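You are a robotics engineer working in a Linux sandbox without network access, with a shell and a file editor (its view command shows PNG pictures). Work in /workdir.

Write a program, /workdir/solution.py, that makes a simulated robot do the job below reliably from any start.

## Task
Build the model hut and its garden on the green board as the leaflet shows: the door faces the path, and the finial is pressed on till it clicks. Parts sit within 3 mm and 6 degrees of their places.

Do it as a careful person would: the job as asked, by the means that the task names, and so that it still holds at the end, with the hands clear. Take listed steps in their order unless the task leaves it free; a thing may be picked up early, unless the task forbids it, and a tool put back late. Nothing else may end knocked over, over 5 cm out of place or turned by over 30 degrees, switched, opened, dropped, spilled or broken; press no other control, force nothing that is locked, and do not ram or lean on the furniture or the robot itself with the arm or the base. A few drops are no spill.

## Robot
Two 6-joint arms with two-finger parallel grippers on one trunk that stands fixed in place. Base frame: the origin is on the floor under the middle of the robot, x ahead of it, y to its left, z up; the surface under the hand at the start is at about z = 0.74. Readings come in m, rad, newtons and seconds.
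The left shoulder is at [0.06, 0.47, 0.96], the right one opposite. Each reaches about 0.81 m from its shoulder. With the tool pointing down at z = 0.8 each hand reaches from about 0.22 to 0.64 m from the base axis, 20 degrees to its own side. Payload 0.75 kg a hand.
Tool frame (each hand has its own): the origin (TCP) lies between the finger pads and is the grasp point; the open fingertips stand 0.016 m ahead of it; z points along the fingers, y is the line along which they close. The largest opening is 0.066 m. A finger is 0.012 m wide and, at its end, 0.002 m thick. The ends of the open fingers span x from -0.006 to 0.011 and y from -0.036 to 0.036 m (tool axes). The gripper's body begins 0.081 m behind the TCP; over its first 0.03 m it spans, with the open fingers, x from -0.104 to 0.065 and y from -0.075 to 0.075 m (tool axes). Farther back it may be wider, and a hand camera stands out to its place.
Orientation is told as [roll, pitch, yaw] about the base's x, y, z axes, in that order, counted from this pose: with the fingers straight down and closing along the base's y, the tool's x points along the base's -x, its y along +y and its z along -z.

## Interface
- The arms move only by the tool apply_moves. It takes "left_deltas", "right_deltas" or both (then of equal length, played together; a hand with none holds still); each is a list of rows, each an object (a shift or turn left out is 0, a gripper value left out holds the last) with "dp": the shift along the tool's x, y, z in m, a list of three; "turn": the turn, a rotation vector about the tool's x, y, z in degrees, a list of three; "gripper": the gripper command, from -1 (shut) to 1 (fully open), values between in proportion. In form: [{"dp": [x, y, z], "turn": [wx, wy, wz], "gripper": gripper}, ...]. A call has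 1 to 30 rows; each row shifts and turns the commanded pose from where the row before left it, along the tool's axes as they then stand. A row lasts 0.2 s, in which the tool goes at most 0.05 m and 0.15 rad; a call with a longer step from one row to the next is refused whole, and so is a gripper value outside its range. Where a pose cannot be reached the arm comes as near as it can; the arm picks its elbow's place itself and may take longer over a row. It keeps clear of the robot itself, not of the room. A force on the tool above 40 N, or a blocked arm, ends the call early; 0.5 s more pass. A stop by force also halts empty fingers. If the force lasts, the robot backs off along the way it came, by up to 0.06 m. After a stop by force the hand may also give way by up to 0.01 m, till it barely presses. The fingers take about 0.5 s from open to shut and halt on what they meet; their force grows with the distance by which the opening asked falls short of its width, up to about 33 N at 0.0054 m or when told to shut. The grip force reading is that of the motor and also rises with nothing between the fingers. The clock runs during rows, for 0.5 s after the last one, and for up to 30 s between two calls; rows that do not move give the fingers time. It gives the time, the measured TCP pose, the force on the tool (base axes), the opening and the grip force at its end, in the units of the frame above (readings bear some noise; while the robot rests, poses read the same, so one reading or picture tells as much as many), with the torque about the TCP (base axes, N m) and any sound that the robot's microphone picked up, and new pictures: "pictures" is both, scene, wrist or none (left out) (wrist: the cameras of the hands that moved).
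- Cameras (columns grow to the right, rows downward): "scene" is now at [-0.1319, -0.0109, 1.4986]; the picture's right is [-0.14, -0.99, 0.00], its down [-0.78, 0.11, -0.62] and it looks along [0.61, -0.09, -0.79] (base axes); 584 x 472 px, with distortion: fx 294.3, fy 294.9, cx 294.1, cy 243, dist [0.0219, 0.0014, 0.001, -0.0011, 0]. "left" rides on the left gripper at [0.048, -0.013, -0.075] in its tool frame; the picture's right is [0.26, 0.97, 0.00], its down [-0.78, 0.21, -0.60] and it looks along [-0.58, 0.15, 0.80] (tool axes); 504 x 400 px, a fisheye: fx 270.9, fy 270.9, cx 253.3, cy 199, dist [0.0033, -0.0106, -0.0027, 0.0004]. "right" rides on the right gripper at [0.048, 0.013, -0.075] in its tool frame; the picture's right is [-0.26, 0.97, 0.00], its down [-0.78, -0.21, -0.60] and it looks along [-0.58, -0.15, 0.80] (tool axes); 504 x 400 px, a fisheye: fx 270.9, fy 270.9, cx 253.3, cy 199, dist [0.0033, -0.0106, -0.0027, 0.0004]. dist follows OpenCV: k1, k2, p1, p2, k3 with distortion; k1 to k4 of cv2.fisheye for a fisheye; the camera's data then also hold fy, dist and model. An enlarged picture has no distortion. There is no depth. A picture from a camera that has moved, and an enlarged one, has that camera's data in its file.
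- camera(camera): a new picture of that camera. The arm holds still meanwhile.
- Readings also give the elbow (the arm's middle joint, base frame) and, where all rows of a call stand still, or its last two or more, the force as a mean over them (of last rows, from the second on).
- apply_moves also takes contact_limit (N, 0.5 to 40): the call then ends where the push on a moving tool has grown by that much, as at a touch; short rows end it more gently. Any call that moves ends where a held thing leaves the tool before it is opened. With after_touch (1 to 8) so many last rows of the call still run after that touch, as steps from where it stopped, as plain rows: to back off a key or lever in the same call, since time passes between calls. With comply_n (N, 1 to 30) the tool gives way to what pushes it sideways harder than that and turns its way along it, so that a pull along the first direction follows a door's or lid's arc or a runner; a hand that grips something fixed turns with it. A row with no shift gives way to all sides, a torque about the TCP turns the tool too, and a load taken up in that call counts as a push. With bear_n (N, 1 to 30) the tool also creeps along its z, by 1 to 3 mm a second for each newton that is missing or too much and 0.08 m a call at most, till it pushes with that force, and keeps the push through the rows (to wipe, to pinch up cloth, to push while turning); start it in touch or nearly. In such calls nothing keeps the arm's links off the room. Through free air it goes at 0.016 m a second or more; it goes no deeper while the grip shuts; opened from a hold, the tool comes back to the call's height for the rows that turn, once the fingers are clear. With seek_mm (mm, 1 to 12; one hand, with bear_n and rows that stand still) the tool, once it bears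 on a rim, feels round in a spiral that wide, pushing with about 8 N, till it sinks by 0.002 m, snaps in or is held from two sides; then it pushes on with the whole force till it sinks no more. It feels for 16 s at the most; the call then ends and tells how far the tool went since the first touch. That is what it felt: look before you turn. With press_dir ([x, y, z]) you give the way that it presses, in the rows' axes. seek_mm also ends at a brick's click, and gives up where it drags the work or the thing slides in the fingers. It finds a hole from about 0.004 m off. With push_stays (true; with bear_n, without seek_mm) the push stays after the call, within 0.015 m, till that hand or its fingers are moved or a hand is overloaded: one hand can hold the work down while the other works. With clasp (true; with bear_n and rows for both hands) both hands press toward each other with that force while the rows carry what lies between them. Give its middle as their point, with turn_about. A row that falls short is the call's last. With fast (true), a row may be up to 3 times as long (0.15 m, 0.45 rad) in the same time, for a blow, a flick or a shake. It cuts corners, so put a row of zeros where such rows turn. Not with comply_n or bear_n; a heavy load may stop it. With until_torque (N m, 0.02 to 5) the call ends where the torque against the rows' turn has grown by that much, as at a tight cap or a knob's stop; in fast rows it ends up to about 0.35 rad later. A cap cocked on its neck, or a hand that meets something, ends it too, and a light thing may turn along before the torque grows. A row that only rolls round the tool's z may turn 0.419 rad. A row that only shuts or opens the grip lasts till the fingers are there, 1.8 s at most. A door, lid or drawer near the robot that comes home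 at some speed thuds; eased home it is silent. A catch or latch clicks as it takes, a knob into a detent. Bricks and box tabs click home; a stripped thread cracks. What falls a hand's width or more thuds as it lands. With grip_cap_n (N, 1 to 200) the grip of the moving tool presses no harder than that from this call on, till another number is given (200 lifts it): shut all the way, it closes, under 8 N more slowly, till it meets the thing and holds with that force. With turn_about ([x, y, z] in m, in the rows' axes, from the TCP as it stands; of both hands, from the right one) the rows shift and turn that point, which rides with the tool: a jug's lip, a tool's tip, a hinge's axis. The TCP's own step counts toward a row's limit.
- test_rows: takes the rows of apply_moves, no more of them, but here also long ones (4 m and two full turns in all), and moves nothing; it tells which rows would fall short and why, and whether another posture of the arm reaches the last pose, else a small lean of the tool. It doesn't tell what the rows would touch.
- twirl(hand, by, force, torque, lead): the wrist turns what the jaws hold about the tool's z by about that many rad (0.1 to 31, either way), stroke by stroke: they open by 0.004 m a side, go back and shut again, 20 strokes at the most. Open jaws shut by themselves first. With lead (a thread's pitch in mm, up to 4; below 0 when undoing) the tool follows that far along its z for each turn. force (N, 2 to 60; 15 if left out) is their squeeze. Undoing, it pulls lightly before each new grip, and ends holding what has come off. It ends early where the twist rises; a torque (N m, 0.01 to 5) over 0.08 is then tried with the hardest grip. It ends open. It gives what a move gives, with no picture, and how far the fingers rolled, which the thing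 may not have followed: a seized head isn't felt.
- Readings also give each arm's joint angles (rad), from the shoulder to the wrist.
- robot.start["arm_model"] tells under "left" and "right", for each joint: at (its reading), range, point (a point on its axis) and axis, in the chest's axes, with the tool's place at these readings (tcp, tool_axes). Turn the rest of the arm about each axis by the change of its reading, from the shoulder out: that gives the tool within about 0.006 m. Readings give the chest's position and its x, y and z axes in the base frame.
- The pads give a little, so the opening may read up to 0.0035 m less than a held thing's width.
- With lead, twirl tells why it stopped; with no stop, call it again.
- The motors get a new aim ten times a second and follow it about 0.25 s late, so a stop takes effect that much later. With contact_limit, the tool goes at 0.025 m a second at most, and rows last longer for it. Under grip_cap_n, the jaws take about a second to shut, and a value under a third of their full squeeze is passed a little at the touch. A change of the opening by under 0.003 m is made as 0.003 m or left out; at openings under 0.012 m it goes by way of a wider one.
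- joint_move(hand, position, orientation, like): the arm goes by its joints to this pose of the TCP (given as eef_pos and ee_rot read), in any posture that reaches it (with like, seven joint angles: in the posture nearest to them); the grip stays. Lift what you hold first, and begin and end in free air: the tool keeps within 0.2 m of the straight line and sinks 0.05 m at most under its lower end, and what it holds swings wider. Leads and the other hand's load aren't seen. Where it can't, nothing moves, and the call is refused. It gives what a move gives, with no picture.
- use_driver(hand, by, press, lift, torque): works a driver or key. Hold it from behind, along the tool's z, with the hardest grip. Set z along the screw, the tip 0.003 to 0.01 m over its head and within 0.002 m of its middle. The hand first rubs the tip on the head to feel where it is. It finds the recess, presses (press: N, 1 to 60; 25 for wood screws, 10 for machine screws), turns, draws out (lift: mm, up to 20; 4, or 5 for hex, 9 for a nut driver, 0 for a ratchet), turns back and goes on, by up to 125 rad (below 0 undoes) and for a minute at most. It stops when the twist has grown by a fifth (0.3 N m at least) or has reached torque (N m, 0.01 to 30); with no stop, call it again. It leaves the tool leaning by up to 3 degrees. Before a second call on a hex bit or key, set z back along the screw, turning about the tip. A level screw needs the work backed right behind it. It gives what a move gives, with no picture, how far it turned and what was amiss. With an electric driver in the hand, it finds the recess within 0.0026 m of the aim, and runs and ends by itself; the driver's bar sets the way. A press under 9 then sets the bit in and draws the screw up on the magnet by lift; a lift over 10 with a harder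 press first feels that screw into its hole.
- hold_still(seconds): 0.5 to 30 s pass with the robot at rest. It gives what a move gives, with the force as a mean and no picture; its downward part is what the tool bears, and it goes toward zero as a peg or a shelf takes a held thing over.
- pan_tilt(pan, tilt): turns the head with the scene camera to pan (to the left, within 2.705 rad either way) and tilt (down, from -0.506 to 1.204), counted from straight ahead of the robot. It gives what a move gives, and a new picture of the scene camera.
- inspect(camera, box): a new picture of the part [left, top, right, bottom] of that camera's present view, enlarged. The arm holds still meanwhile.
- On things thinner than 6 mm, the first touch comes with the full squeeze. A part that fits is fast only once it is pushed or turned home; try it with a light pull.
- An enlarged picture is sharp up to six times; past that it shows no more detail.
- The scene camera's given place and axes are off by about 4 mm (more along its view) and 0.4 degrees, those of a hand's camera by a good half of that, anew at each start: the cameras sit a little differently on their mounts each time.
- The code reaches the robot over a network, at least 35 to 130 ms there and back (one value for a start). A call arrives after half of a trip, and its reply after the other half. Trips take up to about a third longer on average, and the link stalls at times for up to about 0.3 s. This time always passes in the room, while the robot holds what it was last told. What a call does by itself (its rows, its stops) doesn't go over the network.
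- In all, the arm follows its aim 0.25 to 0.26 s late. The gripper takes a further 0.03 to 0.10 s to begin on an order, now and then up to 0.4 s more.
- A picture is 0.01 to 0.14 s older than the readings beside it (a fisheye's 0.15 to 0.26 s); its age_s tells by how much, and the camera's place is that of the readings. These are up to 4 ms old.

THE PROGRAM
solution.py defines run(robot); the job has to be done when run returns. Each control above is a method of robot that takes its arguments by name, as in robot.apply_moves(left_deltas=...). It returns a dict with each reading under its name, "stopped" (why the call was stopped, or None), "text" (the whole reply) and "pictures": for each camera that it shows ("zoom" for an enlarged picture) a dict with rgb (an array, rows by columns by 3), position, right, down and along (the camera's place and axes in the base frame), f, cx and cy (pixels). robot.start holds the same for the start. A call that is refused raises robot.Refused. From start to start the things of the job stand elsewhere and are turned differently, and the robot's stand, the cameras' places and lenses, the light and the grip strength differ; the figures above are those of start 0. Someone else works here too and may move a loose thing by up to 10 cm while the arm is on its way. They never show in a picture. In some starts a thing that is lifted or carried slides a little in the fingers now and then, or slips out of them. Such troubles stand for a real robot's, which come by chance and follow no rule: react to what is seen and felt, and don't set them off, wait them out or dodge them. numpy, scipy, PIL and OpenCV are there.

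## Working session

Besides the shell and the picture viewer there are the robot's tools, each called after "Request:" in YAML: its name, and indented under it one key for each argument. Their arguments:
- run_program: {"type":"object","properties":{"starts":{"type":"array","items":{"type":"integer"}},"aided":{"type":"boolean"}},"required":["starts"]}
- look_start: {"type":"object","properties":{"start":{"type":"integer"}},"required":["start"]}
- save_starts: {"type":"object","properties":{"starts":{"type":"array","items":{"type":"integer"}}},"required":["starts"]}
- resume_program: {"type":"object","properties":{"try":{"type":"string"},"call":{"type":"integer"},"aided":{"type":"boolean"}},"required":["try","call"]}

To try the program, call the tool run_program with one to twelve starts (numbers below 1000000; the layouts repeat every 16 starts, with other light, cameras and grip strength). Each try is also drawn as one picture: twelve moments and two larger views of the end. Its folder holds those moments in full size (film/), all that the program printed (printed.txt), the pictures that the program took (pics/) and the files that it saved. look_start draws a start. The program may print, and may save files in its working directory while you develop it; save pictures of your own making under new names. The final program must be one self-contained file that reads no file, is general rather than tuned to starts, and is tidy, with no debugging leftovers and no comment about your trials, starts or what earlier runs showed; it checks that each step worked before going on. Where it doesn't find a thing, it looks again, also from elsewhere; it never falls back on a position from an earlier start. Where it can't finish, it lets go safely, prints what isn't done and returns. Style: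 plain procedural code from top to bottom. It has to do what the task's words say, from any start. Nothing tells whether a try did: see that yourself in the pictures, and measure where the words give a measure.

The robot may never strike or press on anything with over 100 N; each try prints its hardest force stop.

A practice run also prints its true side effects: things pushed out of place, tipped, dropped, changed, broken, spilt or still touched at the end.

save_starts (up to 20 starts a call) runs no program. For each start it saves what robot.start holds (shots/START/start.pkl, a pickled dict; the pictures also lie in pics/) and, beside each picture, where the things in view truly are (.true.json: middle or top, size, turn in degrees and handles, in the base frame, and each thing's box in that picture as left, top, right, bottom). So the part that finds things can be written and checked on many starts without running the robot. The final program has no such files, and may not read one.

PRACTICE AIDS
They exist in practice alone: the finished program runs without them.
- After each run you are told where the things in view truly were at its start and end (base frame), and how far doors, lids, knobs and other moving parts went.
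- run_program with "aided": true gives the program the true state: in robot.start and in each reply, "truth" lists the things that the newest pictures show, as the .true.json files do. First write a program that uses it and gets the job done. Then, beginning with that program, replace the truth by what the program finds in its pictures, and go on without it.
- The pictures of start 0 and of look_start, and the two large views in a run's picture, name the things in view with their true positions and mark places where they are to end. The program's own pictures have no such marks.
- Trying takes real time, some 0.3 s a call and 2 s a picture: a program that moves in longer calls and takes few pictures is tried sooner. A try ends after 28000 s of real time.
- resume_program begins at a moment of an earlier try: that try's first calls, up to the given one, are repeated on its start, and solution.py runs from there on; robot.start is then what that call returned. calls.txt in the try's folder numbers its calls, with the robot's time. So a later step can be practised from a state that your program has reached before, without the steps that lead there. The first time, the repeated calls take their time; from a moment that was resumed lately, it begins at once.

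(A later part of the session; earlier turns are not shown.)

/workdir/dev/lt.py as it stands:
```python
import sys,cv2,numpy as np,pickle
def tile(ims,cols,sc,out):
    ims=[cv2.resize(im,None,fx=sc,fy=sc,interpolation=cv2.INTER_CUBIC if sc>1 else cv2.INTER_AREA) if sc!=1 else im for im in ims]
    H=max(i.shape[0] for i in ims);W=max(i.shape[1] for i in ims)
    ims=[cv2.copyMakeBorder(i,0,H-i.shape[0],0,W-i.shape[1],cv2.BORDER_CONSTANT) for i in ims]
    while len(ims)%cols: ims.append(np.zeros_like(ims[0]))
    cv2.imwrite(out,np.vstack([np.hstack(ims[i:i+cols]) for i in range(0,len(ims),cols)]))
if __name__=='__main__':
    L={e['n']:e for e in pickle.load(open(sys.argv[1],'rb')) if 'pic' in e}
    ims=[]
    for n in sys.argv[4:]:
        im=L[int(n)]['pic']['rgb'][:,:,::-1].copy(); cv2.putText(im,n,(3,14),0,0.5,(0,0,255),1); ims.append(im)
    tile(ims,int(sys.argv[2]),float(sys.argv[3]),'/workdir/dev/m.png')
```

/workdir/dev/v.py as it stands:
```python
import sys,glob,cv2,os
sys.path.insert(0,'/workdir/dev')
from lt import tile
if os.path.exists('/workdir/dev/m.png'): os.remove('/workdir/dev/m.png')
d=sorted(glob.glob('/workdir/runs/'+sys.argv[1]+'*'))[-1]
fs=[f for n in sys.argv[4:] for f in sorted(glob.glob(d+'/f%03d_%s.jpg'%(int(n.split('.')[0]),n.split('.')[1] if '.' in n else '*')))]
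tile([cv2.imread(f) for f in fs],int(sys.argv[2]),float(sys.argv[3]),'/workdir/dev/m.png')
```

```bash
cd /workdir && awk '$1>=66 && $1<=69' runs/021_start41/log.txt | cut -c1-150 | tail -22; awk '$1>=122 && $1<=125' runs/021_start32/log.txt | cut -c1-130 | tail -42 | head -32; python3 dev/v.py 021_start41 3 0.8 68
```

```text
66 c394 t630 fit ['l', 'l', 's'] True 0.6s window wall 0.88/101 [-0.2 -0.3 0.6][-0.1 0.2 -0.1] board 0.91/323 [0.2 0.0 -0.0][0.0 -0.0 -0.0] |
66 c394 t630 > line_up [-0.7 1.6 21.6][0.5 -0.4 -0.4]
66 c395 t634 < line_up True [-0.4 1.3 6.4][0.2 0.1 -0.1]
67 c398 t634 fit ['l', 'l', 's'] True 0.5s window wall 0.77/138 [0.3 -0.0 -0.1][-0.0 -0.0 0.1] board 0.93/324 [-0.0 0.0 0.0][0.0 -0.0 -0.0] |
67 c398 t634 > sink [-0.4 1.6 5.9][0.2 0.0 -0.0]
67 c399 t636   cr [0.4 -1.6 -2.0] ()  left [-0.6 1.1 -1.6] sl [0.1 1.1 -1.2 -0.9 1.0 -0.9] F [-7 15 1] w5.0
67 c400 t638   cr [-0.6 1.1 -2.0] ()  left [-0.6 1.0 -0.2] sl [-0.7 1.0 -0.9 -1.0 -0.2 -0.8] F [-5 12 2] w5.0
67 c401 t640   cr [-0.6 1.0 -1.0] ()  left [-0.1 0.6 -1.1] sl [-0.5 0.4 -0.5 -0.7 0.9 -0.5] F [-2 6 -1] w5.0
67 c402 t641   cr [-0.1 0.6 -2.0] ()  left [-0.2 1.1 -1.8] sl [-0.2 0.4 0.8 -0.9 -1.0 -0.0] F [2 -4 1] w5.0
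67 c403 t643   cr [-0.2 1.1 -1.0] ()  left [0.4 -1.0 1.4] sl [0.2 0.1 1.2 -0.7 -1.0 -0.5] F [4 -9 1] w5.0
67 c404 t644   cr [0.4 -1.0 -3.0] (0.0,)  left [0.3 1.5 -2.5] sl [-0.3 1.4 2.9 -0.3 -1.8 0.1] F [4 -10 9] w5.0
67 c405 t646   cr [0.3 1.5 -1.5] (1.0,)  left [-1.6 3.2 -1.9] sl [1.0 1.0 -1.0 0.0 1.1 0.4] F [-7 14 1] w5.0
67 c405 t646 < sink 0.0011 [1.6 -3.2 1.1][0.3 0.3 0.4]
67 c406 t648   cr [0.0 0.0 0.0] ()  left [-0.1 0.1 0.0] sl [0.7 0.9 -0.8 0.6 0.8 0.6] F [-6 11 1] w5.0
68 c409 t648 fit ['l', 'l', 's'] True 0.5s window wall 0.78/76 [0.2 0.1 -0.9][0.0 -0.1 0.0] board 0.92/358 [0.1 -0.0 0.0][-0.0 0.0 0.0] |
69 c414 t653 fit ['l', 'l', 's'] False 0.6s window wall 0.12/158 [0.0 0.0 0.0][0.0 0.0 0.0] board 0.63/459 [0.0 0.0 0.0][0.0 0.0 0.0] | window w=0.12/
123 c832 t1164   cr [0.8 0.9 -2.0] ()  left [1.0 0.1 1.0] sl [0.2 -0.9 1.3 0.0 -0.8 0.2] F [20 -25 3] w12.1
123 c833 t1166   cr [1.0 0.1 -1.0] (2,)  left [0.4 0.5 -0.8] sl [0.8 -0.7 1.2 -0.5 -0.1 -0.1] F [16 -21 3] w12.1
123 c834 t1167   cr [0.4 0.5 -1.0] (6,)  left [0.5 0.2 0.2] sl [0.7 0.2 2.2 0.7 -0.8 -0.2] F [16 -20 8] w12.9
123 c835 t1169 REPLY stopped in row 5 (left hand): the held thing left the tool; the commanded pose is now the measured one ['stop
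123 c835 t1169   cr [0.5 0.2 -1.0] (10,)  left [2.4 -6.6 12.5] sl [1.2 0.6 1.9 0.9 0.8 0.2] F [8 -11 5] w12.1
123 c836 t1171   cr [2.4 -6.6 0.0] (5.0,)  left [0.7 1.2 6.6] sl [-0.4 1.1 -1.1 0.6 0.7 0.8] F [-16 20 -3] w12.1
123 c837 t1172   cr [0.7 1.2 0.0] (0,)  left [1.0 0.9 0.2] sl [0.7 0.4 -0.3 -0.0 0.5 0.3] F [-5 5 -1] w12.1
123 c838 t1174   cr [1.0 0.9 8.0] ()  left [0.5 0.6 -0.4] sl [1.0 0.7 -1.2 -0.8 0.8 -0.3] F [-14 17 -5] w12.1
123 c839 t1176   cr [0.5 0.6 8.0] ()  left [0.2 0.6 -0.4] sl [1.0 0.7 -1.0 -1.0 1.0 -0.4] F [-13 15 -4] w12.1
123 c840 t1177   cr [0.2 0.6 8.0] ()  left [-0.9 -1.5 2.1] sl [0.2 0.3 -1.1 -0.7 0.9 -0.3] F [-10 11 -5] w12.1
123 c841 t1179   cr [-0.9 -1.5 8.0] ()  left [-1.4 -0.9 -1.0] sl [0.1 0.5 -1.1 0.0 0.9 -0.2] F [-12 15 -6] w12.1
123 c842 t1180   cr [-1.4 -0.9 8.0] ()  left [0.6 0.1 0.8] sl [-1.0 0.5 -1.0 0.0 1.0 0.1] F [-11 14 -6] w12.1
123 c843 t1182   cr [0.6 0.1 8.0] ()  left [0.5 0.2 1.1] sl [0.4 0.6 -1.1 -0.6 0.9 -0.0] F [-13 15 -6] w12.1
123 c844 t1184   cr [0.5 0.2 5.9] ()  left [-0.1 1.2 -2.7] sl [0.2 1.0 -0.8 -0.6 0.7 0.3] F [-14 17 -5] w12.1
123 c845 t1185   cr [-0.1 1.2 -2.7] ()  left [-0.5 -1.1 2.3] sl [0.7 -0.2 1.1 -1.1 -0.8 0.0] F [12 -16 5] w12.1
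123 c846 t1187   cr [-0.5 -1.1 2.3] ()  left [-1.2 -0.2 -2.1] sl [-0.4 0.9 -0.8 -0.3 0.6 -0.0] F [-13 16 -5] w12.1
123 c847 t1188   cr [-1.2 -0.2 -2.1] ()  left [0.6 -0.2 1.0] sl [-0.1 -0.1 1.1 0.0 -0.8 -0.3] F [11 -14 5] w12.1
123 c847 t1188 < press False 
123 c847 t1188 > press 
123 c849 t1191 > line_up [0.3 -1.1 34.1][-0.1 -0.0 -0.0]
123 c850 t1194 < line_up True [-0.7 0.5 19.3][0.0 -0.1 -0.0]
124 c853 t1194 fit ['l', 'l', 's'] False 0.9s finial 0.22/143 [0.0 0.0 0.0][0.0 0.0 0.0] | post=0.33/27 finial=0.22/143 large ro=0
125 c853 t1194 fit ['l', 'l', 's'] True 0.9s finial 0.71/106 [5.0 4.1 0.0][0.0 -0.0 0.0] | large ro=0.34/333
125 c854 t1198   cr [5.0 -5.3 -4.0] ()  left [-0.7 1.6 -0.7] sl [0.8 1.1 -1.1 -0.1 -0.6 -0.2] F [-16 20 -4] w12.1
125 c855 t1199   cr [-0.7 1.6 -4.0] ()  left [-0.4 0.3 -1.6] sl [0.5 -0.4 1.0 -0.6 -0.0 0.2] F [13 -17 3] w12.1
125 c856 t1201   cr [-0.4 0.3 -4.0] ()  left [-0.1 -0.1 -0.5] sl [0.3 -0.6 1.1 -0.1 -0.8 0.0] F [16 -20 4] w12.1
125 c857 t1202   cr [-0.1 -0.1 -4.0] ()  left [-0.3 0.2 -0.4] sl [0.2 -0.6 1.0 0.2 -0.9 0.0] F [16 -20 4] w12.1
125 c858 t1204   cr [-0.3 0.2 -4.0] ()  left [-0.0 -0.4 -0.3] sl [0.3 -0.6 0.8 0.3 -0.8 0.3] F [14 -17 2] w12.1
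125 c859 t1205   cr [-0.0 -0.4 -1.8] ()  left [0.1 -0.3 0.6] sl [0.0 -0.7 1.3 0.5 -0.9 -0.1] F [18 -22 4] w12.1
125 c860 t1207   cr [0.1 -0.3 -1.0] (2,)  left [-0.2 0.0 -0.9] sl [0.2 -0.6 1.1 0.1 -0.5 -0.0] F [16 -19 3] w12.5
125 c861 t1209   cr [-0.2 0.0 -1.0] (6,)  left [0.5 -0.7 0.4] sl [0.3 0.3 2.1 1.0 -0.6 0.5] F [15 -19 8] w12.5
125 c862 t1211 REPLY stopped in row 5 (left hand): the held thing left the tool; the commanded pose is now the measured one ['hear
```

View /workdir/dev/m.png

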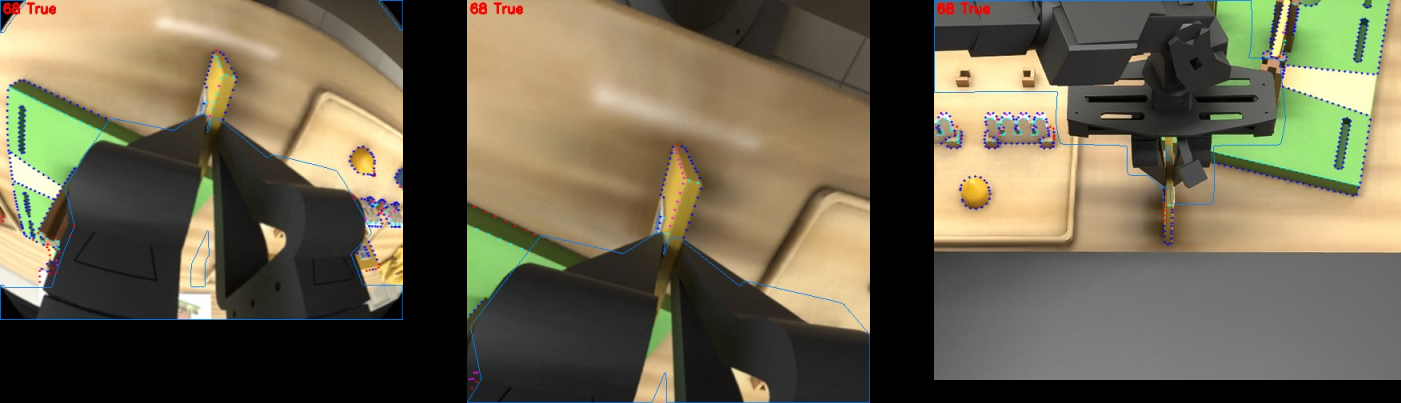

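```bash
cd /workdir && tail -12 runs/021_start43/log.txt | cut -c1-150; grep -E "^[0-9]+ apply|right_eef|right_gr|heard" runs/021_start43/texts.txt | tail -12 | paste -sd' ' | sed 's/right_//g'; for d in runs/021_start*; do echo ${d:14} $(grep -B1 -A1 -m1 "snap" $d/log.txt | grep " cr " | tail -1 | grep -oE "\([0-9]+,\)") $(grep -m1 grasp_force: -A0 <(grep -E "grasp_force: [1-9][0-9]" $d/texts.txt)); done; python3 dev/v.py 021_start45 3 0.8 172
```

```text
77 c492 t746 > line_up [0.4 -5.0 36.9][-1.1 0.5 -0.1]
77 c494 t752 < line_up True [-0.1 1.0 14.4][0.2 -0.0 0.4]
78 c497 t752 fit ['r', 'r', 's'] True 0.6s large roof 0.80/317 [0.1 -0.0 0.0][0.0 -0.0 -0.0] |
78 c498 t754   cr [-0.1 -1.1 -5.0] ()  left [-0.2 -1.2 0.2] sl [-0.2 1.0 1.4 0.6 -1.1 -0.4] F [3 2 5] w44.1
78 c499 t756   cr [-0.2 -1.2 -5.0] ()  left [-0.6 0.1 0.8] sl [-0.7 1.0 1.0 0.7 -1.0 -0.0] F [1 1 4] w44.1
78 c500 t758   cr [-0.6 0.1 -3.4] ()  left [-0.6 0.5 0.0] sl [-0.3 1.0 1.4 0.9 -0.9 0.1] F [3 1 4] w44.1
78 c502 t761   cr [0.0 0.0 5.0] ()  left [-0.9 -1.2 -0.9] sl [0.5 1.0 -1.5 -1.6 0.9 -0.4] F [-15 -7 0] w26.9
78 c503 t763 REPLY stopped in row 6 (right hand): the held thing left the tool; the commanded pose is now the measured one ['stopped in row 6 (right h
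78 c503 t763   cr [-0.9 -1.2 5.0] ()  left [-1.4 0.9 -2.9] sl [0.3 0.2 -0.9 -1.1 1.0 -0.5] F [-6 -3 -3] w0.0
78 c503 t763 < pick False w0.0 [-0.9 0.0 -0.1][0.0 0.2 -0.0]
78 c503 t763 !FAIL
78 c503 t763 END
501 apply_moves t: 759.3 eef_pos: [0.4919, -0.2167, 0.7906] gripper_width: 0.0269 grasp_force: 33.5 502 apply_moves t: 761.1 eef_pos: [0.4933, -0.2155, 0.7965] gripper_width: 0.0269 grasp_force: 33.2 503 apply_moves t: 763.0 eef_pos: [0.4944, -0.2172, 0.8044] gripper_width: 0.0 grasp_force: 26.0
32 (10,) left_grasp_force: 28.3
33 (22,) left_grasp_force: 33.3
34 (2,) left_grasp_force: 28.4
35 left_grasp_force: 26.0
36 left_grasp_force: 33.0
37 (18,) left_grasp_force: 33.0
38 (22,) left_grasp_force: 27.9
41 left_grasp_force: 28.1
43 left_grasp_force: 33.2
44 (18,) left_grasp_force: 33.6
45 (18,) left_grasp_force: 33.2
46 (2,) left_grasp_force: 30.0
```

View /workdir/dev/m.png

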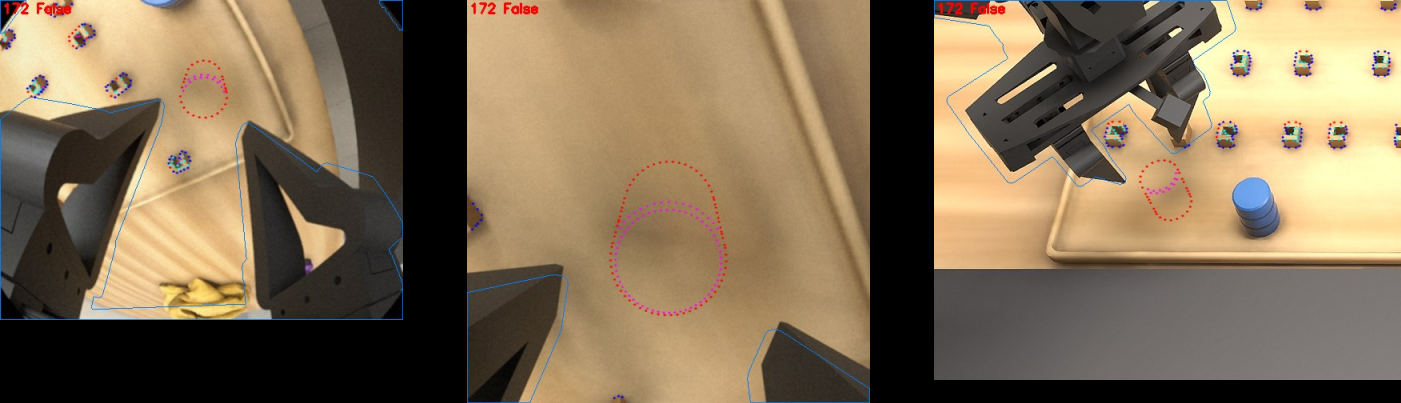

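```bash
cd /workdir; ls; wc -l src/*.py dev/*.py; cat src/a_geom.py src/b_kit.py src/c_arm.py
```

```text
__pycache__
dev
pics
runs
shots
solution.py
src
src_old
start0
   203 src/a_geom.py
   119 src/b_kit.py
   211 src/c_arm.py
   400 src/d_see.py
   108 src/e_find.py
   200 src/f_move.py
   155 src/g_plan.py
   223 src/h_handle.py
    55 src/z_run.py
    20 dev/a1.py
    11 dev/a2.py
    14 dev/a3.py
    10 dev/a4.py
    10 dev/a5.py
    10 dev/a6.py
    34 dev/a7.py
    27 dev/a8.py
    14 dev/a9.py
    65 dev/ba.py
    10 dev/c1.py
    52 dev/dv.py
    16 dev/e10.py
    13 dev/e11.py
    31 dev/e12.py
    14 dev/e13.py
     6 dev/e14.py
    19 dev/e2.py
    40 dev/e3.py
    31 dev/e4.py
    18 dev/e5.py
    10 dev/e6.py
    56 dev/e7.py
    19 dev/e8.py
    41 dev/e9.py
    92 dev/hooks.py
    13 dev/lt.py
     8 dev/mont.py
    31 dev/p1.py
    32 dev/p2.py
    44 dev/r1.py
    27 dev/r2.py
    25 dev/r3.py
    23 dev/s.py
    11 dev/t1.py
    13 dev/t10.py
    10 dev/t11.py
    29 dev/t12.py
    15 dev/t2.py
    28 dev/t3.py
    30 dev/t4.py
    15 dev/t5.py
    10 dev/t6.py
     9 dev/t7.py
    21 dev/t8.py
    13 dev/t9.py
    12 dev/tile.py
     7 dev/v.py
    91 dev/xlib.py
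  2874 total
"""Builds the model hut and its garden with two soft arms, guided by their cameras."""
import cv2
import numpy as np
from scipy.linalg import block_diag
from scipy.spatial import ConvexHull
from scipy.spatial.transform import Rotation

MM = 0.001
DEG = np.pi / 180
UP = np.array([0.0, 0.0, 1.0])
TABLE_Z = 0.74


# ---------------------------------------------------------------- poses

def rot_x(a):
    return np.array([[1, 0, 0], [0, np.cos(a), -np.sin(a)], [0, np.sin(a), np.cos(a)]])


def rot_y(a):
    return np.array([[np.cos(a), 0, np.sin(a)], [0, 1, 0], [-np.sin(a), 0, np.cos(a)]])


def rot_z(a):
    return np.array([[np.cos(a), -np.sin(a), 0], [np.sin(a), np.cos(a), 0], [0, 0, 1]])


def pose(place=(0, 0, 0), turn=None):
    T = np.eye(4)
    T[:3, 3] = place
    if turn is not None:
        T[:3, :3] = turn
    return T


def inverse(T):
    return pose(-T[:3, :3].T @ T[:3, 3], T[:3, :3].T)


def carry(T, points):
    return np.asarray(points) @ T[:3, :3].T + T[:3, 3]


def turn_of(vector):
    return cv2.Rodrigues(np.asarray(vector, float))[0]


def vector_of(turn):
    return Rotation.from_matrix(turn).as_rotvec()


def step_pose(step):
    return pose(step[:3], turn_of(step[3:]))


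def step_of(T):
    return np.concatenate([T[:3, 3], vector_of(T[:3, :3])])


def adjoint(T):
    """Turns a small step along a pose's own axes into the shift and turn that it gives the room's origin."""
    R = T[:3, :3]
    return np.block([[R, np.cross(T[:3, 3], R.T).T], [np.zeros((3, 3)), R]])


def shifted(T, shift):
    return pose(T[:3, 3] + shift, T[:3, :3])


def heading(T):
    return np.arctan2(T[1, 0], T[0, 0])


def lean(T):
    return np.arccos(np.clip(T[2, 2], -1, 1))


def wrapped(angle, period=2 * np.pi):
    return (angle + period / 2) % period - period / 2


def length(v):
    return np.linalg.norm(v, axis=-1)


def unit(v):
    return v / (length(v)[..., None] + 1e-12)


# ---------------------------------------------------------------- solids (sizes in mm)

def hull(corners, stuff, flat=False):
    """A convex solid. A flat one is a mark on a face: a hole, a path."""
    corners = np.array(corners, float) * MM
    planes = []
    for plane in ConvexHull(corners).equations:
        if not any(np.allclose(plane, other, atol=1e-6) for other in planes):
            planes.append(plane)
    planes = np.array(planes)
    on = np.abs(corners @ planes[:, :3].T + planes[:, 3]) < 1e-7
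    edges = []
    for i in range(len(planes)):
        for j in range(i):
            ends = corners[on[:, i] & on[:, j]]
            if len(ends) == 2 and (not flat or max(planes[i, 2], planes[j, 2]) > 0.99):
                edges.append([ends[0], ends[1], planes[i, :3], planes[j, :3]])
    middle = corners.mean(0)
    return {'planes': planes[np.arange(8) % len(planes)], 'edges': np.array(edges), 'stuff': stuff, 'flat': flat,
            'corners': corners, 'middle': middle, 'reach': length(corners - middle).max()}


def box(x, y, z, stuff, flat=False):
    return hull([(a, b, c) for a in x for b in y for c in z], stuff, flat)


def span(middle, width):
    return middle - width / 2, middle + width / 2


def turned(profile, stuff, at=(0, 0), flat=False):
    """A round solid from its outline [(radius, height), ...], as a list of cone slices."""
    profile = np.array(profile, float) * MM
    at = np.array(at, float) * MM
    sides = unit(np.diff(profile, axis=0)[:, ::-1] * [1, -1])
    slices = []
    for i in range(len(sides)):
        (r0, z0), (r1, z1) = profile[i], profile[i + 1]
        rings = [(r1, z1, sides[i], sides[i + 1] if i + 1 < len(sides) else np.array([0.0, 1.0]))]
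        if i == 0 and not flat:
            rings.append((r0, z0, sides[0], np.array([0.0, -1.0])))
        slices.append({'cone': np.array([at[0], at[1], r0, z0, r1, z1]), 'rings': rings, 'side': sides[i],
                       'stuff': stuff, 'flat': flat, 'middle': np.array([at[0], at[1], (z0 + z1) / 2]),
                       'reach': np.hypot(max(r0, r1), (z1 - z0) / 2)})
    return slices


def skin_of(solids):
    """Points along the edges of the solids, for collision tests."""
    points = [np.zeros((0, 3))]
    for solid in solids:
        for a, b, _, _ in solid.get('edges', []):
            points.append(np.linspace(a, b, 2 + int(length(b - a) / (6 * MM))))
        if 'cone' in solid:
            x, y, r0, z0, r1, z1 = solid['cone']
            for r, z in np.linspace((r0, z0), (r1, z1), 2 + int((z1 - z0) / (12 * MM))):
                a = np.linspace(0, 2 * np.pi, 8 + int(r / MM), endpoint=False)
                points.append(np.column_stack([x + r * np.cos(a), y + r * np.sin(a), z + 0 * a]))
    return np.unique(np.concatenate(points).round(4), axis=0)


def shape(solids, bulk=None):
    """What a thing looks like (solids) and the room that it takes (bulk)."""
    bulk = [solid for solid in solids if not solid['flat']] if bulk is None else bulk
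    skin = skin_of(bulk)
    middle = (skin.min(0) + skin.max(0)) / 2
    return {'solids': solids, 'bulk': bulk, 'skin': skin, 'middle': middle, 'reach': length(skin - middle).max()}


def distance_to(solids, points):
    """The signed distance of the nearest of the points from the solids; it errs on the small side."""
    nearest = 9.0
    for solid in solids:
        if 'planes' in solid:
            away = (points @ solid['planes'][:, :3].T + solid['planes'][:, 3]).max(-1)
        else:
            x, y, r0, z0, _, z1 = solid['cone']
            side = (length(points[..., :2] - (x, y)) - r0) * solid['side'][0] + (points[..., 2] - z0) * solid['side'][1]
            away = np.maximum(side, np.maximum(z0 - points[..., 2], points[..., 2] - z1))
        nearest = min(nearest, away.min(initial=9.0))
    return nearest


def gap_between(one, other, T, enough):
    """The gap between two shapes, the first at pose T in the other's frame, as far as it is under enough."""
    if length(carry(T, one['middle']) - other['middle']) > one['reach'] + other['reach'] + enough:
        return enough
    for a, b, step in ((one, other, T), (other, one, inverse(T))):
        points = carry(step, a['skin'])
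        points = points[length(points - b['middle']) < b['reach'] + enough]
        if len(points):
            enough = min(enough, distance_to(b['bulk'], points))
    return enough


def body(name, form=None, T=None, parent=None):
    """A rigid thing; T is its pose in its parent, or in the room if it has none."""
    return {'name': name, **(form or {}), 'T': np.eye(4) if T is None else T, 'parent': parent}


def placed(thing):
    return thing['T'] if thing['parent'] is None else placed(thing['parent']) @ thing['T']


def middle_of(thing):
    return carry(placed(thing), thing['middle'])


def rides_on(thing, other):
    return thing is other or (thing['parent'] is not None and rides_on(thing['parent'], other))


def without(things, *left_out):
    return [thing for thing in things if not any(thing is other for other in left_out)]


# ---------------------------------------------------------------- the kit

COLOURS = {'table': (215, 180, 135), 'lawn': (145, 205, 115), 'hole': (73, 113, 57), 'path': (255, 240, 180),
           'bark': (150, 105, 75), 'holder': (195, 150, 104), 'wall': (255, 215, 88), 'white': (245, 235, 215),
           'pane': (115, 155, 200), 'tile': (215, 115, 78), 'peg': (230, 185, 130), 'blue': (90, 130, 190),
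           'gold': (235, 185, 75), 'fir': (85, 145, 88), 'leaf': (133, 212, 99), 'dark': (50, 48, 48),
           'shade': (15, 42, 20), 'paper': (250, 255, 255)}
STUFFS = list(COLOURS)

HUT = (-35.0, 30.0)
POST_HOLES = [(HUT[0] + a, HUT[1] + b) for a in (-38, 38) for b in (-38, 38)]
FENCE_SLOTS = [(-92.0, -80.0), (25.0, -80.0), (92.0, -80.0)]
TREE_HOLE = (90.0, 52.0)
BARREL_HOLE = (66.0, -22.0)
LAWN = 20.0


def board_solids():
    top = (LAWN, LAWN + 0.05)
    solids = [box(span(0, 260), span(0, 200), (1.5, LAWN), 'lawn')]
    solids += [box(span(x, 20.8), span(y, 20.8), top, 'hole', True) for x, y in POST_HOLES]
    solids += [box(span(x, 53), span(y, 6.8), top, 'hole', True) for x, y in FENCE_SLOTS]
    solids += turned([(8.4, z) for z in top], 'hole', TREE_HOLE, True)
    solids += turned([(13.4, z) for z in top], 'hole', BARREL_HOLE, True)
    path = [(-58, -99), (-11.4, -99), (-23.6, -10.7), (-45.8, -10.7)]
    return solids + [hull([(x, y, z) for x, y in path for z in top], 'path', True)]


def post_solids():
    ridges = [box(span(x, 5.95), span(y, 5.95), (0.2, 79.9), 'bark') for x in (-6.8, 6.8) for y in (-6.8, 6.8)]
    return ridges + [box(span(0, 9.7), span(0, 9.7), (0.22, 79.88), 'bark')]


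def wall_solids(kind):
    """A wall runs along its x; its outer face looks along -y."""
    solids = [box(span(0, 63.4), span(0, 5.7), (0.3, 69.6), 'wall')]
    if kind == 'door':
        solids.append(box(span(0, 25.6), (-4.6, -2.5), (0.5, 43.7), 'bark'))
    if kind == 'window':
        solids.append(box(span(0, 25.5), (-4.5, -2.5), (28.2, 53.5), 'white'))
        solids += [box(span(x, 9.7), (-4.6, -4.5), span(z, 9.7), 'pane') for x in (-5.8, 5.8) for z in (35, 46.6)]
    return solids


def fence_solids():
    solids = [box(span(0, 51.4), span(0, 5.6), (0.2, 15.6), 'white'), box(span(0, 46), span(0, 3.9), (28.2, 32.8), 'white')]
    for x in (-21.3, -7.1, 7.1, 21.3):
        outline = [(x - 4.4, 15), (x + 4.4, 15), (x + 4.4, 39), (x, 43.7), (x - 4.4, 39)]
        solids.append(hull([(a, y, z) for a, z in outline for y in (-2.8, 2.8)], 'white'))
    return solids


def block(width, depth, height):
    return [box(span(0, width), span(0, depth), (0, height), 'dark')]


SHAPES = {
    'post': shape(post_solids(), block(20, 20, 80)),
    'door wall': shape(wall_solids('door'), block(64, 6, 70)),
    'window wall': shape(wall_solids('window'), block(64, 6, 70)),
    'plain wall': shape(wall_solids('plain'), block(64, 6, 70)),
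    'fence': shape(fence_solids(), block(52, 6, 44)),
    'barrel': shape(turned([(12, 0), (13, 1), (13, 40.6), (11.8, 41.8)], 'blue')),
    'finial': shape(turned([(12, 0), (12, 11), (11, 15), (7, 20), (3, 25), (0.7, 30)], 'gold')),
    'large roof': shape(turned([(32.5, 0), (34, 1.5), (34, 8.5)], 'peg') + turned([(70.3, 8.5), (63.7, 27.5)], 'tile')
                        + turned([(14, 27.5), (14, 40.2), (12.3, 41.8)], 'peg')),
    'medium roof': shape(turned([(64.2, 0), (49.3, 19.7)], 'tile') + turned([(14, 19.7), (14, 32.2), (12.3, 33.8)], 'peg')),
    'small roof': shape(turned([(50.2, 0), (37.4, 12), (23, 20.5), (7, 26)], 'tile')
                        + turned([(7, 26), (7, 36.2), (5.4, 37.8)], 'peg')),
    'trunk': shape(turned([(7, 0), (8, 1), (8, 54.8)], 'bark') + turned([(4, 54.8), (4, 93.7), (3, 94.7)], 'peg')),
    'wide crown': shape(turned([(24, 0), (28, 8), (28, 15.5), (21, 23.7)], 'fir')
                        + turned([(4.4, 23.7), (4.4, 23.75)], 'shade', flat=True)),
    'small crown': shape(turned([(15.7, 0), (19.4, 5), (20, 12), (16.5, 20), (10.3, 26), (2, 29)], 'leaf')),
}
WEIGHTS = {'large roof': 1.5, 'medium roof': 1.1, 'small roof': 0.5}  # in N

# How the kit is packed in its two trays.
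RACK = ([('post', x, 125) for x in (-90, -30, 30, 90)]
        + [('window wall', -55, 60), ('plain wall', 55, 60), ('window wall', -55, -5), ('door wall', 55, -5)]
        + [('fence', x, -70) for x in (-83, 0, 83)] + [('barrel', -55, -125), ('finial', 50, -125)])
TRAY = [('trunk', 85, 135), ('large roof', -55, 90), ('medium roof', -60, -75), ('small roof', 76, -108),
        ('wide crown', 86, 2), ('small crown', 85, 78)]
TRAY_FLOOR = 4.0
TRAY_HALF = np.array([135.0, 170.0])
ROUND = [name for name, _, _ in TRAY] + ['barrel', 'finial']
SYMMETRY = {'post': np.pi / 2, 'plain wall': np.pi, 'fence': np.pi, **{name: 0.0 for name in ROUND}}


def tray_shape(holders):
    x, y = TRAY_HALF
    rims = [box(span(side * (x - 2.5), 5), (-y, y), (0, 12), 'table') for side in (-1, 1)]
    rims += [box((-x, x), span(side * (y - 2.5), 5), (0, 12), 'table') for side in (-1, 1)]
    return shape(holders, rims + [solid for solid in holders if not solid['flat']])


def rack_solids():
    height = (TRAY_FLOOR, 15.8)
    solids = [box(span(0, 215.8), span(125, 35.8), height, 'holder')]
    solids += [box(span(x, 22), span(125, 22), (15.8, 15.85), 'bark', True) for kind, x, _ in RACK if kind == 'post']
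    for kind, x, y in RACK:
        if 'wall' in kind or kind == 'fence':
            half = 26 if kind == 'fence' else 32
            for side in (-1, 1):
                solids.append(box(span(x + side * (half + 2.35), 3), span(y, 7.5), height, 'holder'))
                solids += [box(span(x + side * (half - 1.45), 10.6), span(y + face * 5.6, 3.7), height, 'holder')
                           for face in (-1, 1)]
    return solids


def stand_solids():
    _, x, y = TRAY[0]
    return [box(span(x, 35.6), span(y, 35.6), (TRAY_FLOOR, 17.7), 'holder')] + turned([(9, 17.7), (9, 17.75)], 'bark', (x, y), True)


def leaflet_solids():
    """The leaflet leans back on its stand; its x runs along its foot."""
    return [hull([(x, y, z) for x in (-210, 210) for y, z in ((0, 2), (150, 258), (150, 0))], 'paper')]


# ---------------------------------------------------------------- the arms

SIDES = ('left', 'right')
UPPER_ARM, ELBOW_SKEW, FOREARM, WRIST = np.hypot(0.05955, 0.3), np.arctan2(0.05955, 0.3), 0.3, 0.1998
TOOL_AXES = np.array([[0.0, 0, 1], [0, 1, 0], [-1, 0, 0]])
FINGERS_DOWN = np.diag([-1.0, 1, -1])
FINGERTIP = 16.5
FULL_OPENING = 66.0
JOINTS_LOW = np.array([-2.2, -1.2, -1.12, -2.6, 0.25, -3.0])
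JOINTS_HIGH = np.array([2.2, 1.2, 1.3, 2.6, 2.17, 3.0])
GIVE = np.array([5.5, 5.3, 6.2, 12.0, 12.0, 12.0]) * 1e-3  # rad that a joint yields for each N m


def chain(arm, q):
    """The tool's pose at these joint angles, and a point and the axis of each joint."""
    waist = rot_z(q[0])
    fore = waist @ rot_y(q[1] + q[2])
    elbow = arm['shoulder'] + (waist @ rot_y(q[1] + ELBOW_SKEW))[:, 2] * UPPER_ARM
    wrist = elbow + fore[:, 0] * FOREARM
    rolled = fore @ rot_x(q[3])
    R = rolled @ rot_y(q[4]) @ rot_x(q[5]) @ TOOL_AXES
    points = np.array([arm['shoulder'], arm['shoulder'], elbow, wrist, wrist, wrist])
    axes = np.array([UP, waist[:, 1], waist[:, 1], fore[:, 0], rolled[:, 1], R[:, 2]])
    return pose(wrist + R[:, 2] * WRIST, R), points, axes


def tool_at(arm, q):
    return chain(arm, q)[0]


def joints_for(arm, T):
    """Joint angles for a tool pose, elbow up; a pose out of reach gives the stretched arm."""
    w = T[:3, 3] - T[:3, 2] * WRIST - arm['shoulder']
    out, far = np.hypot(w[0], w[1]), length(w)
    upper = np.arctan2(out, w[2]) - np.arccos(min(1.0, (UPPER_ARM ** 2 + far ** 2 - FOREARM ** 2) / (2 * UPPER_ARM * far)))
    fore = np.arctan2(UPPER_ARM * np.cos(upper) - w[2], out - UPPER_ARM * np.sin(upper))
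    waist = np.arctan2(w[1], w[0])
    M = (rot_z(waist) @ rot_y(fore)).T @ T[:3, :3] @ TOOL_AXES.T
    return np.array([waist, upper - ELBOW_SKEW, fore - upper + ELBOW_SKEW, np.arctan2(M[1, 0], -M[2, 0]),
                     np.arccos(np.clip(M[0, 0], -1, 1)), np.arctan2(M[0, 1], M[0, 2])])


def leeway(arm, T):
    """How far the nearest joint is from its limit at a true tool pose; below 0 the pose is out of reach."""
    q = joints_for(arm, T) - arm['offsets']
    return min((q - JOINTS_LOW).min(), (JOINTS_HIGH - q).min())


def jacobian(arm, q, point):
    _, points, axes = chain(arm, q)
    return np.vstack([np.cross(axes, point - points).T, axes.T])


def friction_of(arm, q):
    """For each joint: how far its aim leads it on average, and by how much more or less it must to move it."""
    T, points, _ = chain(arm, q)
    upper, fore = np.maximum(((T[:3, 3] + points[3]) / 2 - points[1:3]) @ rot_z(q[0])[:, 0], 0.15)
    weight = 0.0 if arm['holds'] is None else WEIGHTS.get(arm['holds']['name'], 0.15)
    sag = np.array([0, -9 * upper, -4 * fore, 0, 0, 0]) * 1e-3 + GIVE * jacobian(arm, q, T[:3, 3])[2] * weight
    return sag, np.array([1.6, 30 * upper, 28 * fore, 1.2, 4.0, 1.0]) * 1e-3


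def lead_of(arm, force, moment):
    """How far each joint's aim leads it, as the motors' torques tell; they are reported as a damped wrench."""
    effect = jacobian(arm, arm['q'], chain(arm, arm['q'])[1][3])
    wrench = np.concatenate([force, moment])
    return -GIVE * (effect.T @ wrench + np.clip(0.0028 * np.linalg.solve(effect, wrench) * (1, 1, 1, 0, 0, 0), -1.5, 1.5))


def read_pose(reply, side):
    turn = Rotation.from_euler('xyz', reply[side + '_ee_rot']).as_matrix()
    return pose(reply[side + '_eef_pos'], turn @ FINGERS_DOWN)


def finger_solids(y):
    """One finger, its tip at y from the middle."""
    s = np.sign(y)
    blade = ([(a, y + s * b, FINGERTIP) for a in (-5, 5) for b in (0, 1.5)]
             + [(a, y + s * b, -38) for a in (-24, 16.5) for b in (5.5, 20)])
    return [hull(blade, 'dark'), box((-28, 25), (y + s * 5.5, y + s * 26), (-58, -38), 'dark'),
            box((-21, 18), (y + s * 7, y + s * 25), (-82, -58), 'dark')]


def palm_solids(side):
    y = -15 if side == 'left' else 15
    return [box((-24, 24), (-77, 77), (-110, -80), 'dark'), box((-36, 36), (-35, 35), (-110, -98), 'dark'),
            box((-30, 28), (-28, 28), (-230, -110), 'dark'), box((-107, -30), (-26, 26), (-142, -96), 'dark'),
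            box((24, 66), span(y, 24), (-96, -70), 'dark')]


FINGERS = [shape(finger_solids(-1e-6)), shape(finger_solids(1e-6))]
LIMB = shape([box((-200, 25), (-35, 35), (-35, 35), 'dark')])


def hand_pieces(arm, opening):
    """The palm and both fingers, each with its pose in the tool's frame."""
    return [(arm['palm'], np.eye(4))] + [(finger, pose((0, s * opening * MM / 2, 0))) for s, finger in zip((-1, 1), FINGERS)]


def forearm_piece(arm, T):
    _, points, axes = chain(arm, joints_for(arm, T))
    return LIMB, inverse(T) @ pose(points[3], np.column_stack([axes[3], axes[4], np.cross(axes[3], axes[4])]))


# ---------------------------------------------------------------- what is believed, and how surely

def doubt(shift, turn, about=(0, 0, 0)):
    """How far a thing may be off along and about its own axes (mm, degrees), turning about a point of it."""
    spread = np.diag(np.concatenate([np.broadcast_to(shift, 3) * MM, np.broadcast_to(turn, 3) * DEG]))
    spread[:3, 3:] = np.cross(about, np.eye(3)).T @ spread[3:, 3:]
    return spread


def track(world, thing, spread):
    """Gives a thing six places in the covariance of all that is estimated."""
    thing['slot'] = slice(len(world['cover']), len(world['cover']) + 6)
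    world['tracked'].append(thing)
    world['cover'] = block_diag(world['cover'], spread @ spread.T)
    return thing


def loosen(world, thing, spread):
    world['cover'][thing['slot'], thing['slot']] += spread @ spread.T


def fade(world, thing, kept):
    world['cover'][thing['slot']] *= kept
    world['cover'][:, thing['slot']] *= kept


def put(world, thing, parent, T, spread):
    """Believes a thing anew to be at pose T in a parent."""
    thing['parent'], thing['T'] = parent, T
    fade(world, thing, 0.0)
    loosen(world, thing, spread)


def sway(world, thing):
    """How each estimated value moves a thing, as the shift and turn that it gives the room's origin."""
    effect = np.zeros((6, len(world['cover'])))
    while thing is not None:
        if 'offsets' in thing:
            effect[:, thing['slot']] = jacobian(thing, thing['q'] + thing['offsets'], np.zeros(3))
        elif 'slot' in thing:
            effect[:, thing['slot']] = adjoint(placed(thing))
        thing = thing['parent']
    return effect


def attach(world, thing, parent):
    """From now on the thing rides on the parent."""
    T = placed(thing)
    change = np.eye(len(world['cover']))
    change[thing['slot']] = adjoint(inverse(T)) @ (sway(world, thing) - sway(world, parent))
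    world['cover'] = change @ world['cover'] @ change.T
    thing['parent'], thing['T'] = parent, T if parent is None else inverse(placed(parent)) @ T


def snapshot(world):
    return [thing['offsets' if 'offsets' in thing else 'T'] for thing in world['tracked']]


def nudge(world, homes, step):
    """Sets all estimates a step away from a snapshot."""
    for thing, home in zip(world['tracked'], homes):
        if 'offsets' in thing:
            thing['offsets'] = home + step[thing['slot']]
            thing['T'] = tool_at(thing, thing['q'] + thing['offsets'])
        else:
            thing['T'] = home @ step_pose(step[thing['slot']])


def learn(world, rows, misses, noise):
    """Takes in measurements: rows @ step should come to misses, give or take noise."""
    cover = world['cover']
    gain = cover @ rows.T @ np.linalg.inv(rows @ cover @ rows.T + np.diag(np.square(noise)))
    world['cover'] = cover - gain @ rows @ cover
    nudge(world, snapshot(world), gain @ misses)


WOBBLE = doubt(0.35, 0.08)


def note(world, arm, T):
    """Takes in a new reading of a tool's pose. What the joint offsets leave unexplained fades with the way gone."""
    step = step_of(inverse(arm['read']) @ T)
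    kept = np.exp(-length(step[:3]) / 0.06 - length(step[3:]) / 0.4)
    arm['hand']['T'] = step_pose(kept * step_of(arm['hand']['T']))
    fade(world, arm['hand'], kept)
    loosen(world, arm['hand'], WOBBLE * np.sqrt(1 - kept ** 2))
    loosen(world, arm, np.eye(6) * 2e-4 * (1 - kept))
    arm['read'], arm['q'] = T, joints_for(arm, T)
    arm['T'] = tool_at(arm, arm['q'] + arm['offsets'])


def make_arm(world, side, start):
    """An arm's readings are off by an offset in each joint; its camera sits a little off its given place."""
    T = read_pose(start, side)
    arm = body(side, T=T)
    arm.update(shoulder=np.array(start['chest position']) + start['arm_model'][side]['point'][1], read=T,
               offsets=np.zeros(6), lead=np.zeros(6), opening=start[side + '_gripper_width'] / MM,
               palm=shape(palm_solids(side)), holds=None)
    arm['q'] = joints_for(arm, T)
    track(world, arm, np.diag([0.016, 0.008, 0.008, 0.04, 0.03, 0.035]))
    arm['hand'] = track(world, body(side + ' hand', parent=arm), WOBBLE)
    mount = inverse(T) @ given_pose(start['pictures'][side])
    arm['camera'] = track(world, body(side, T=mount, parent=arm['hand']), doubt((1.8, 1.8, 2.5), 0.25))
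    arm['camera'].update(given=mount, whole=make_view(start['pictures'][side], arm['camera']))
    return arm
```

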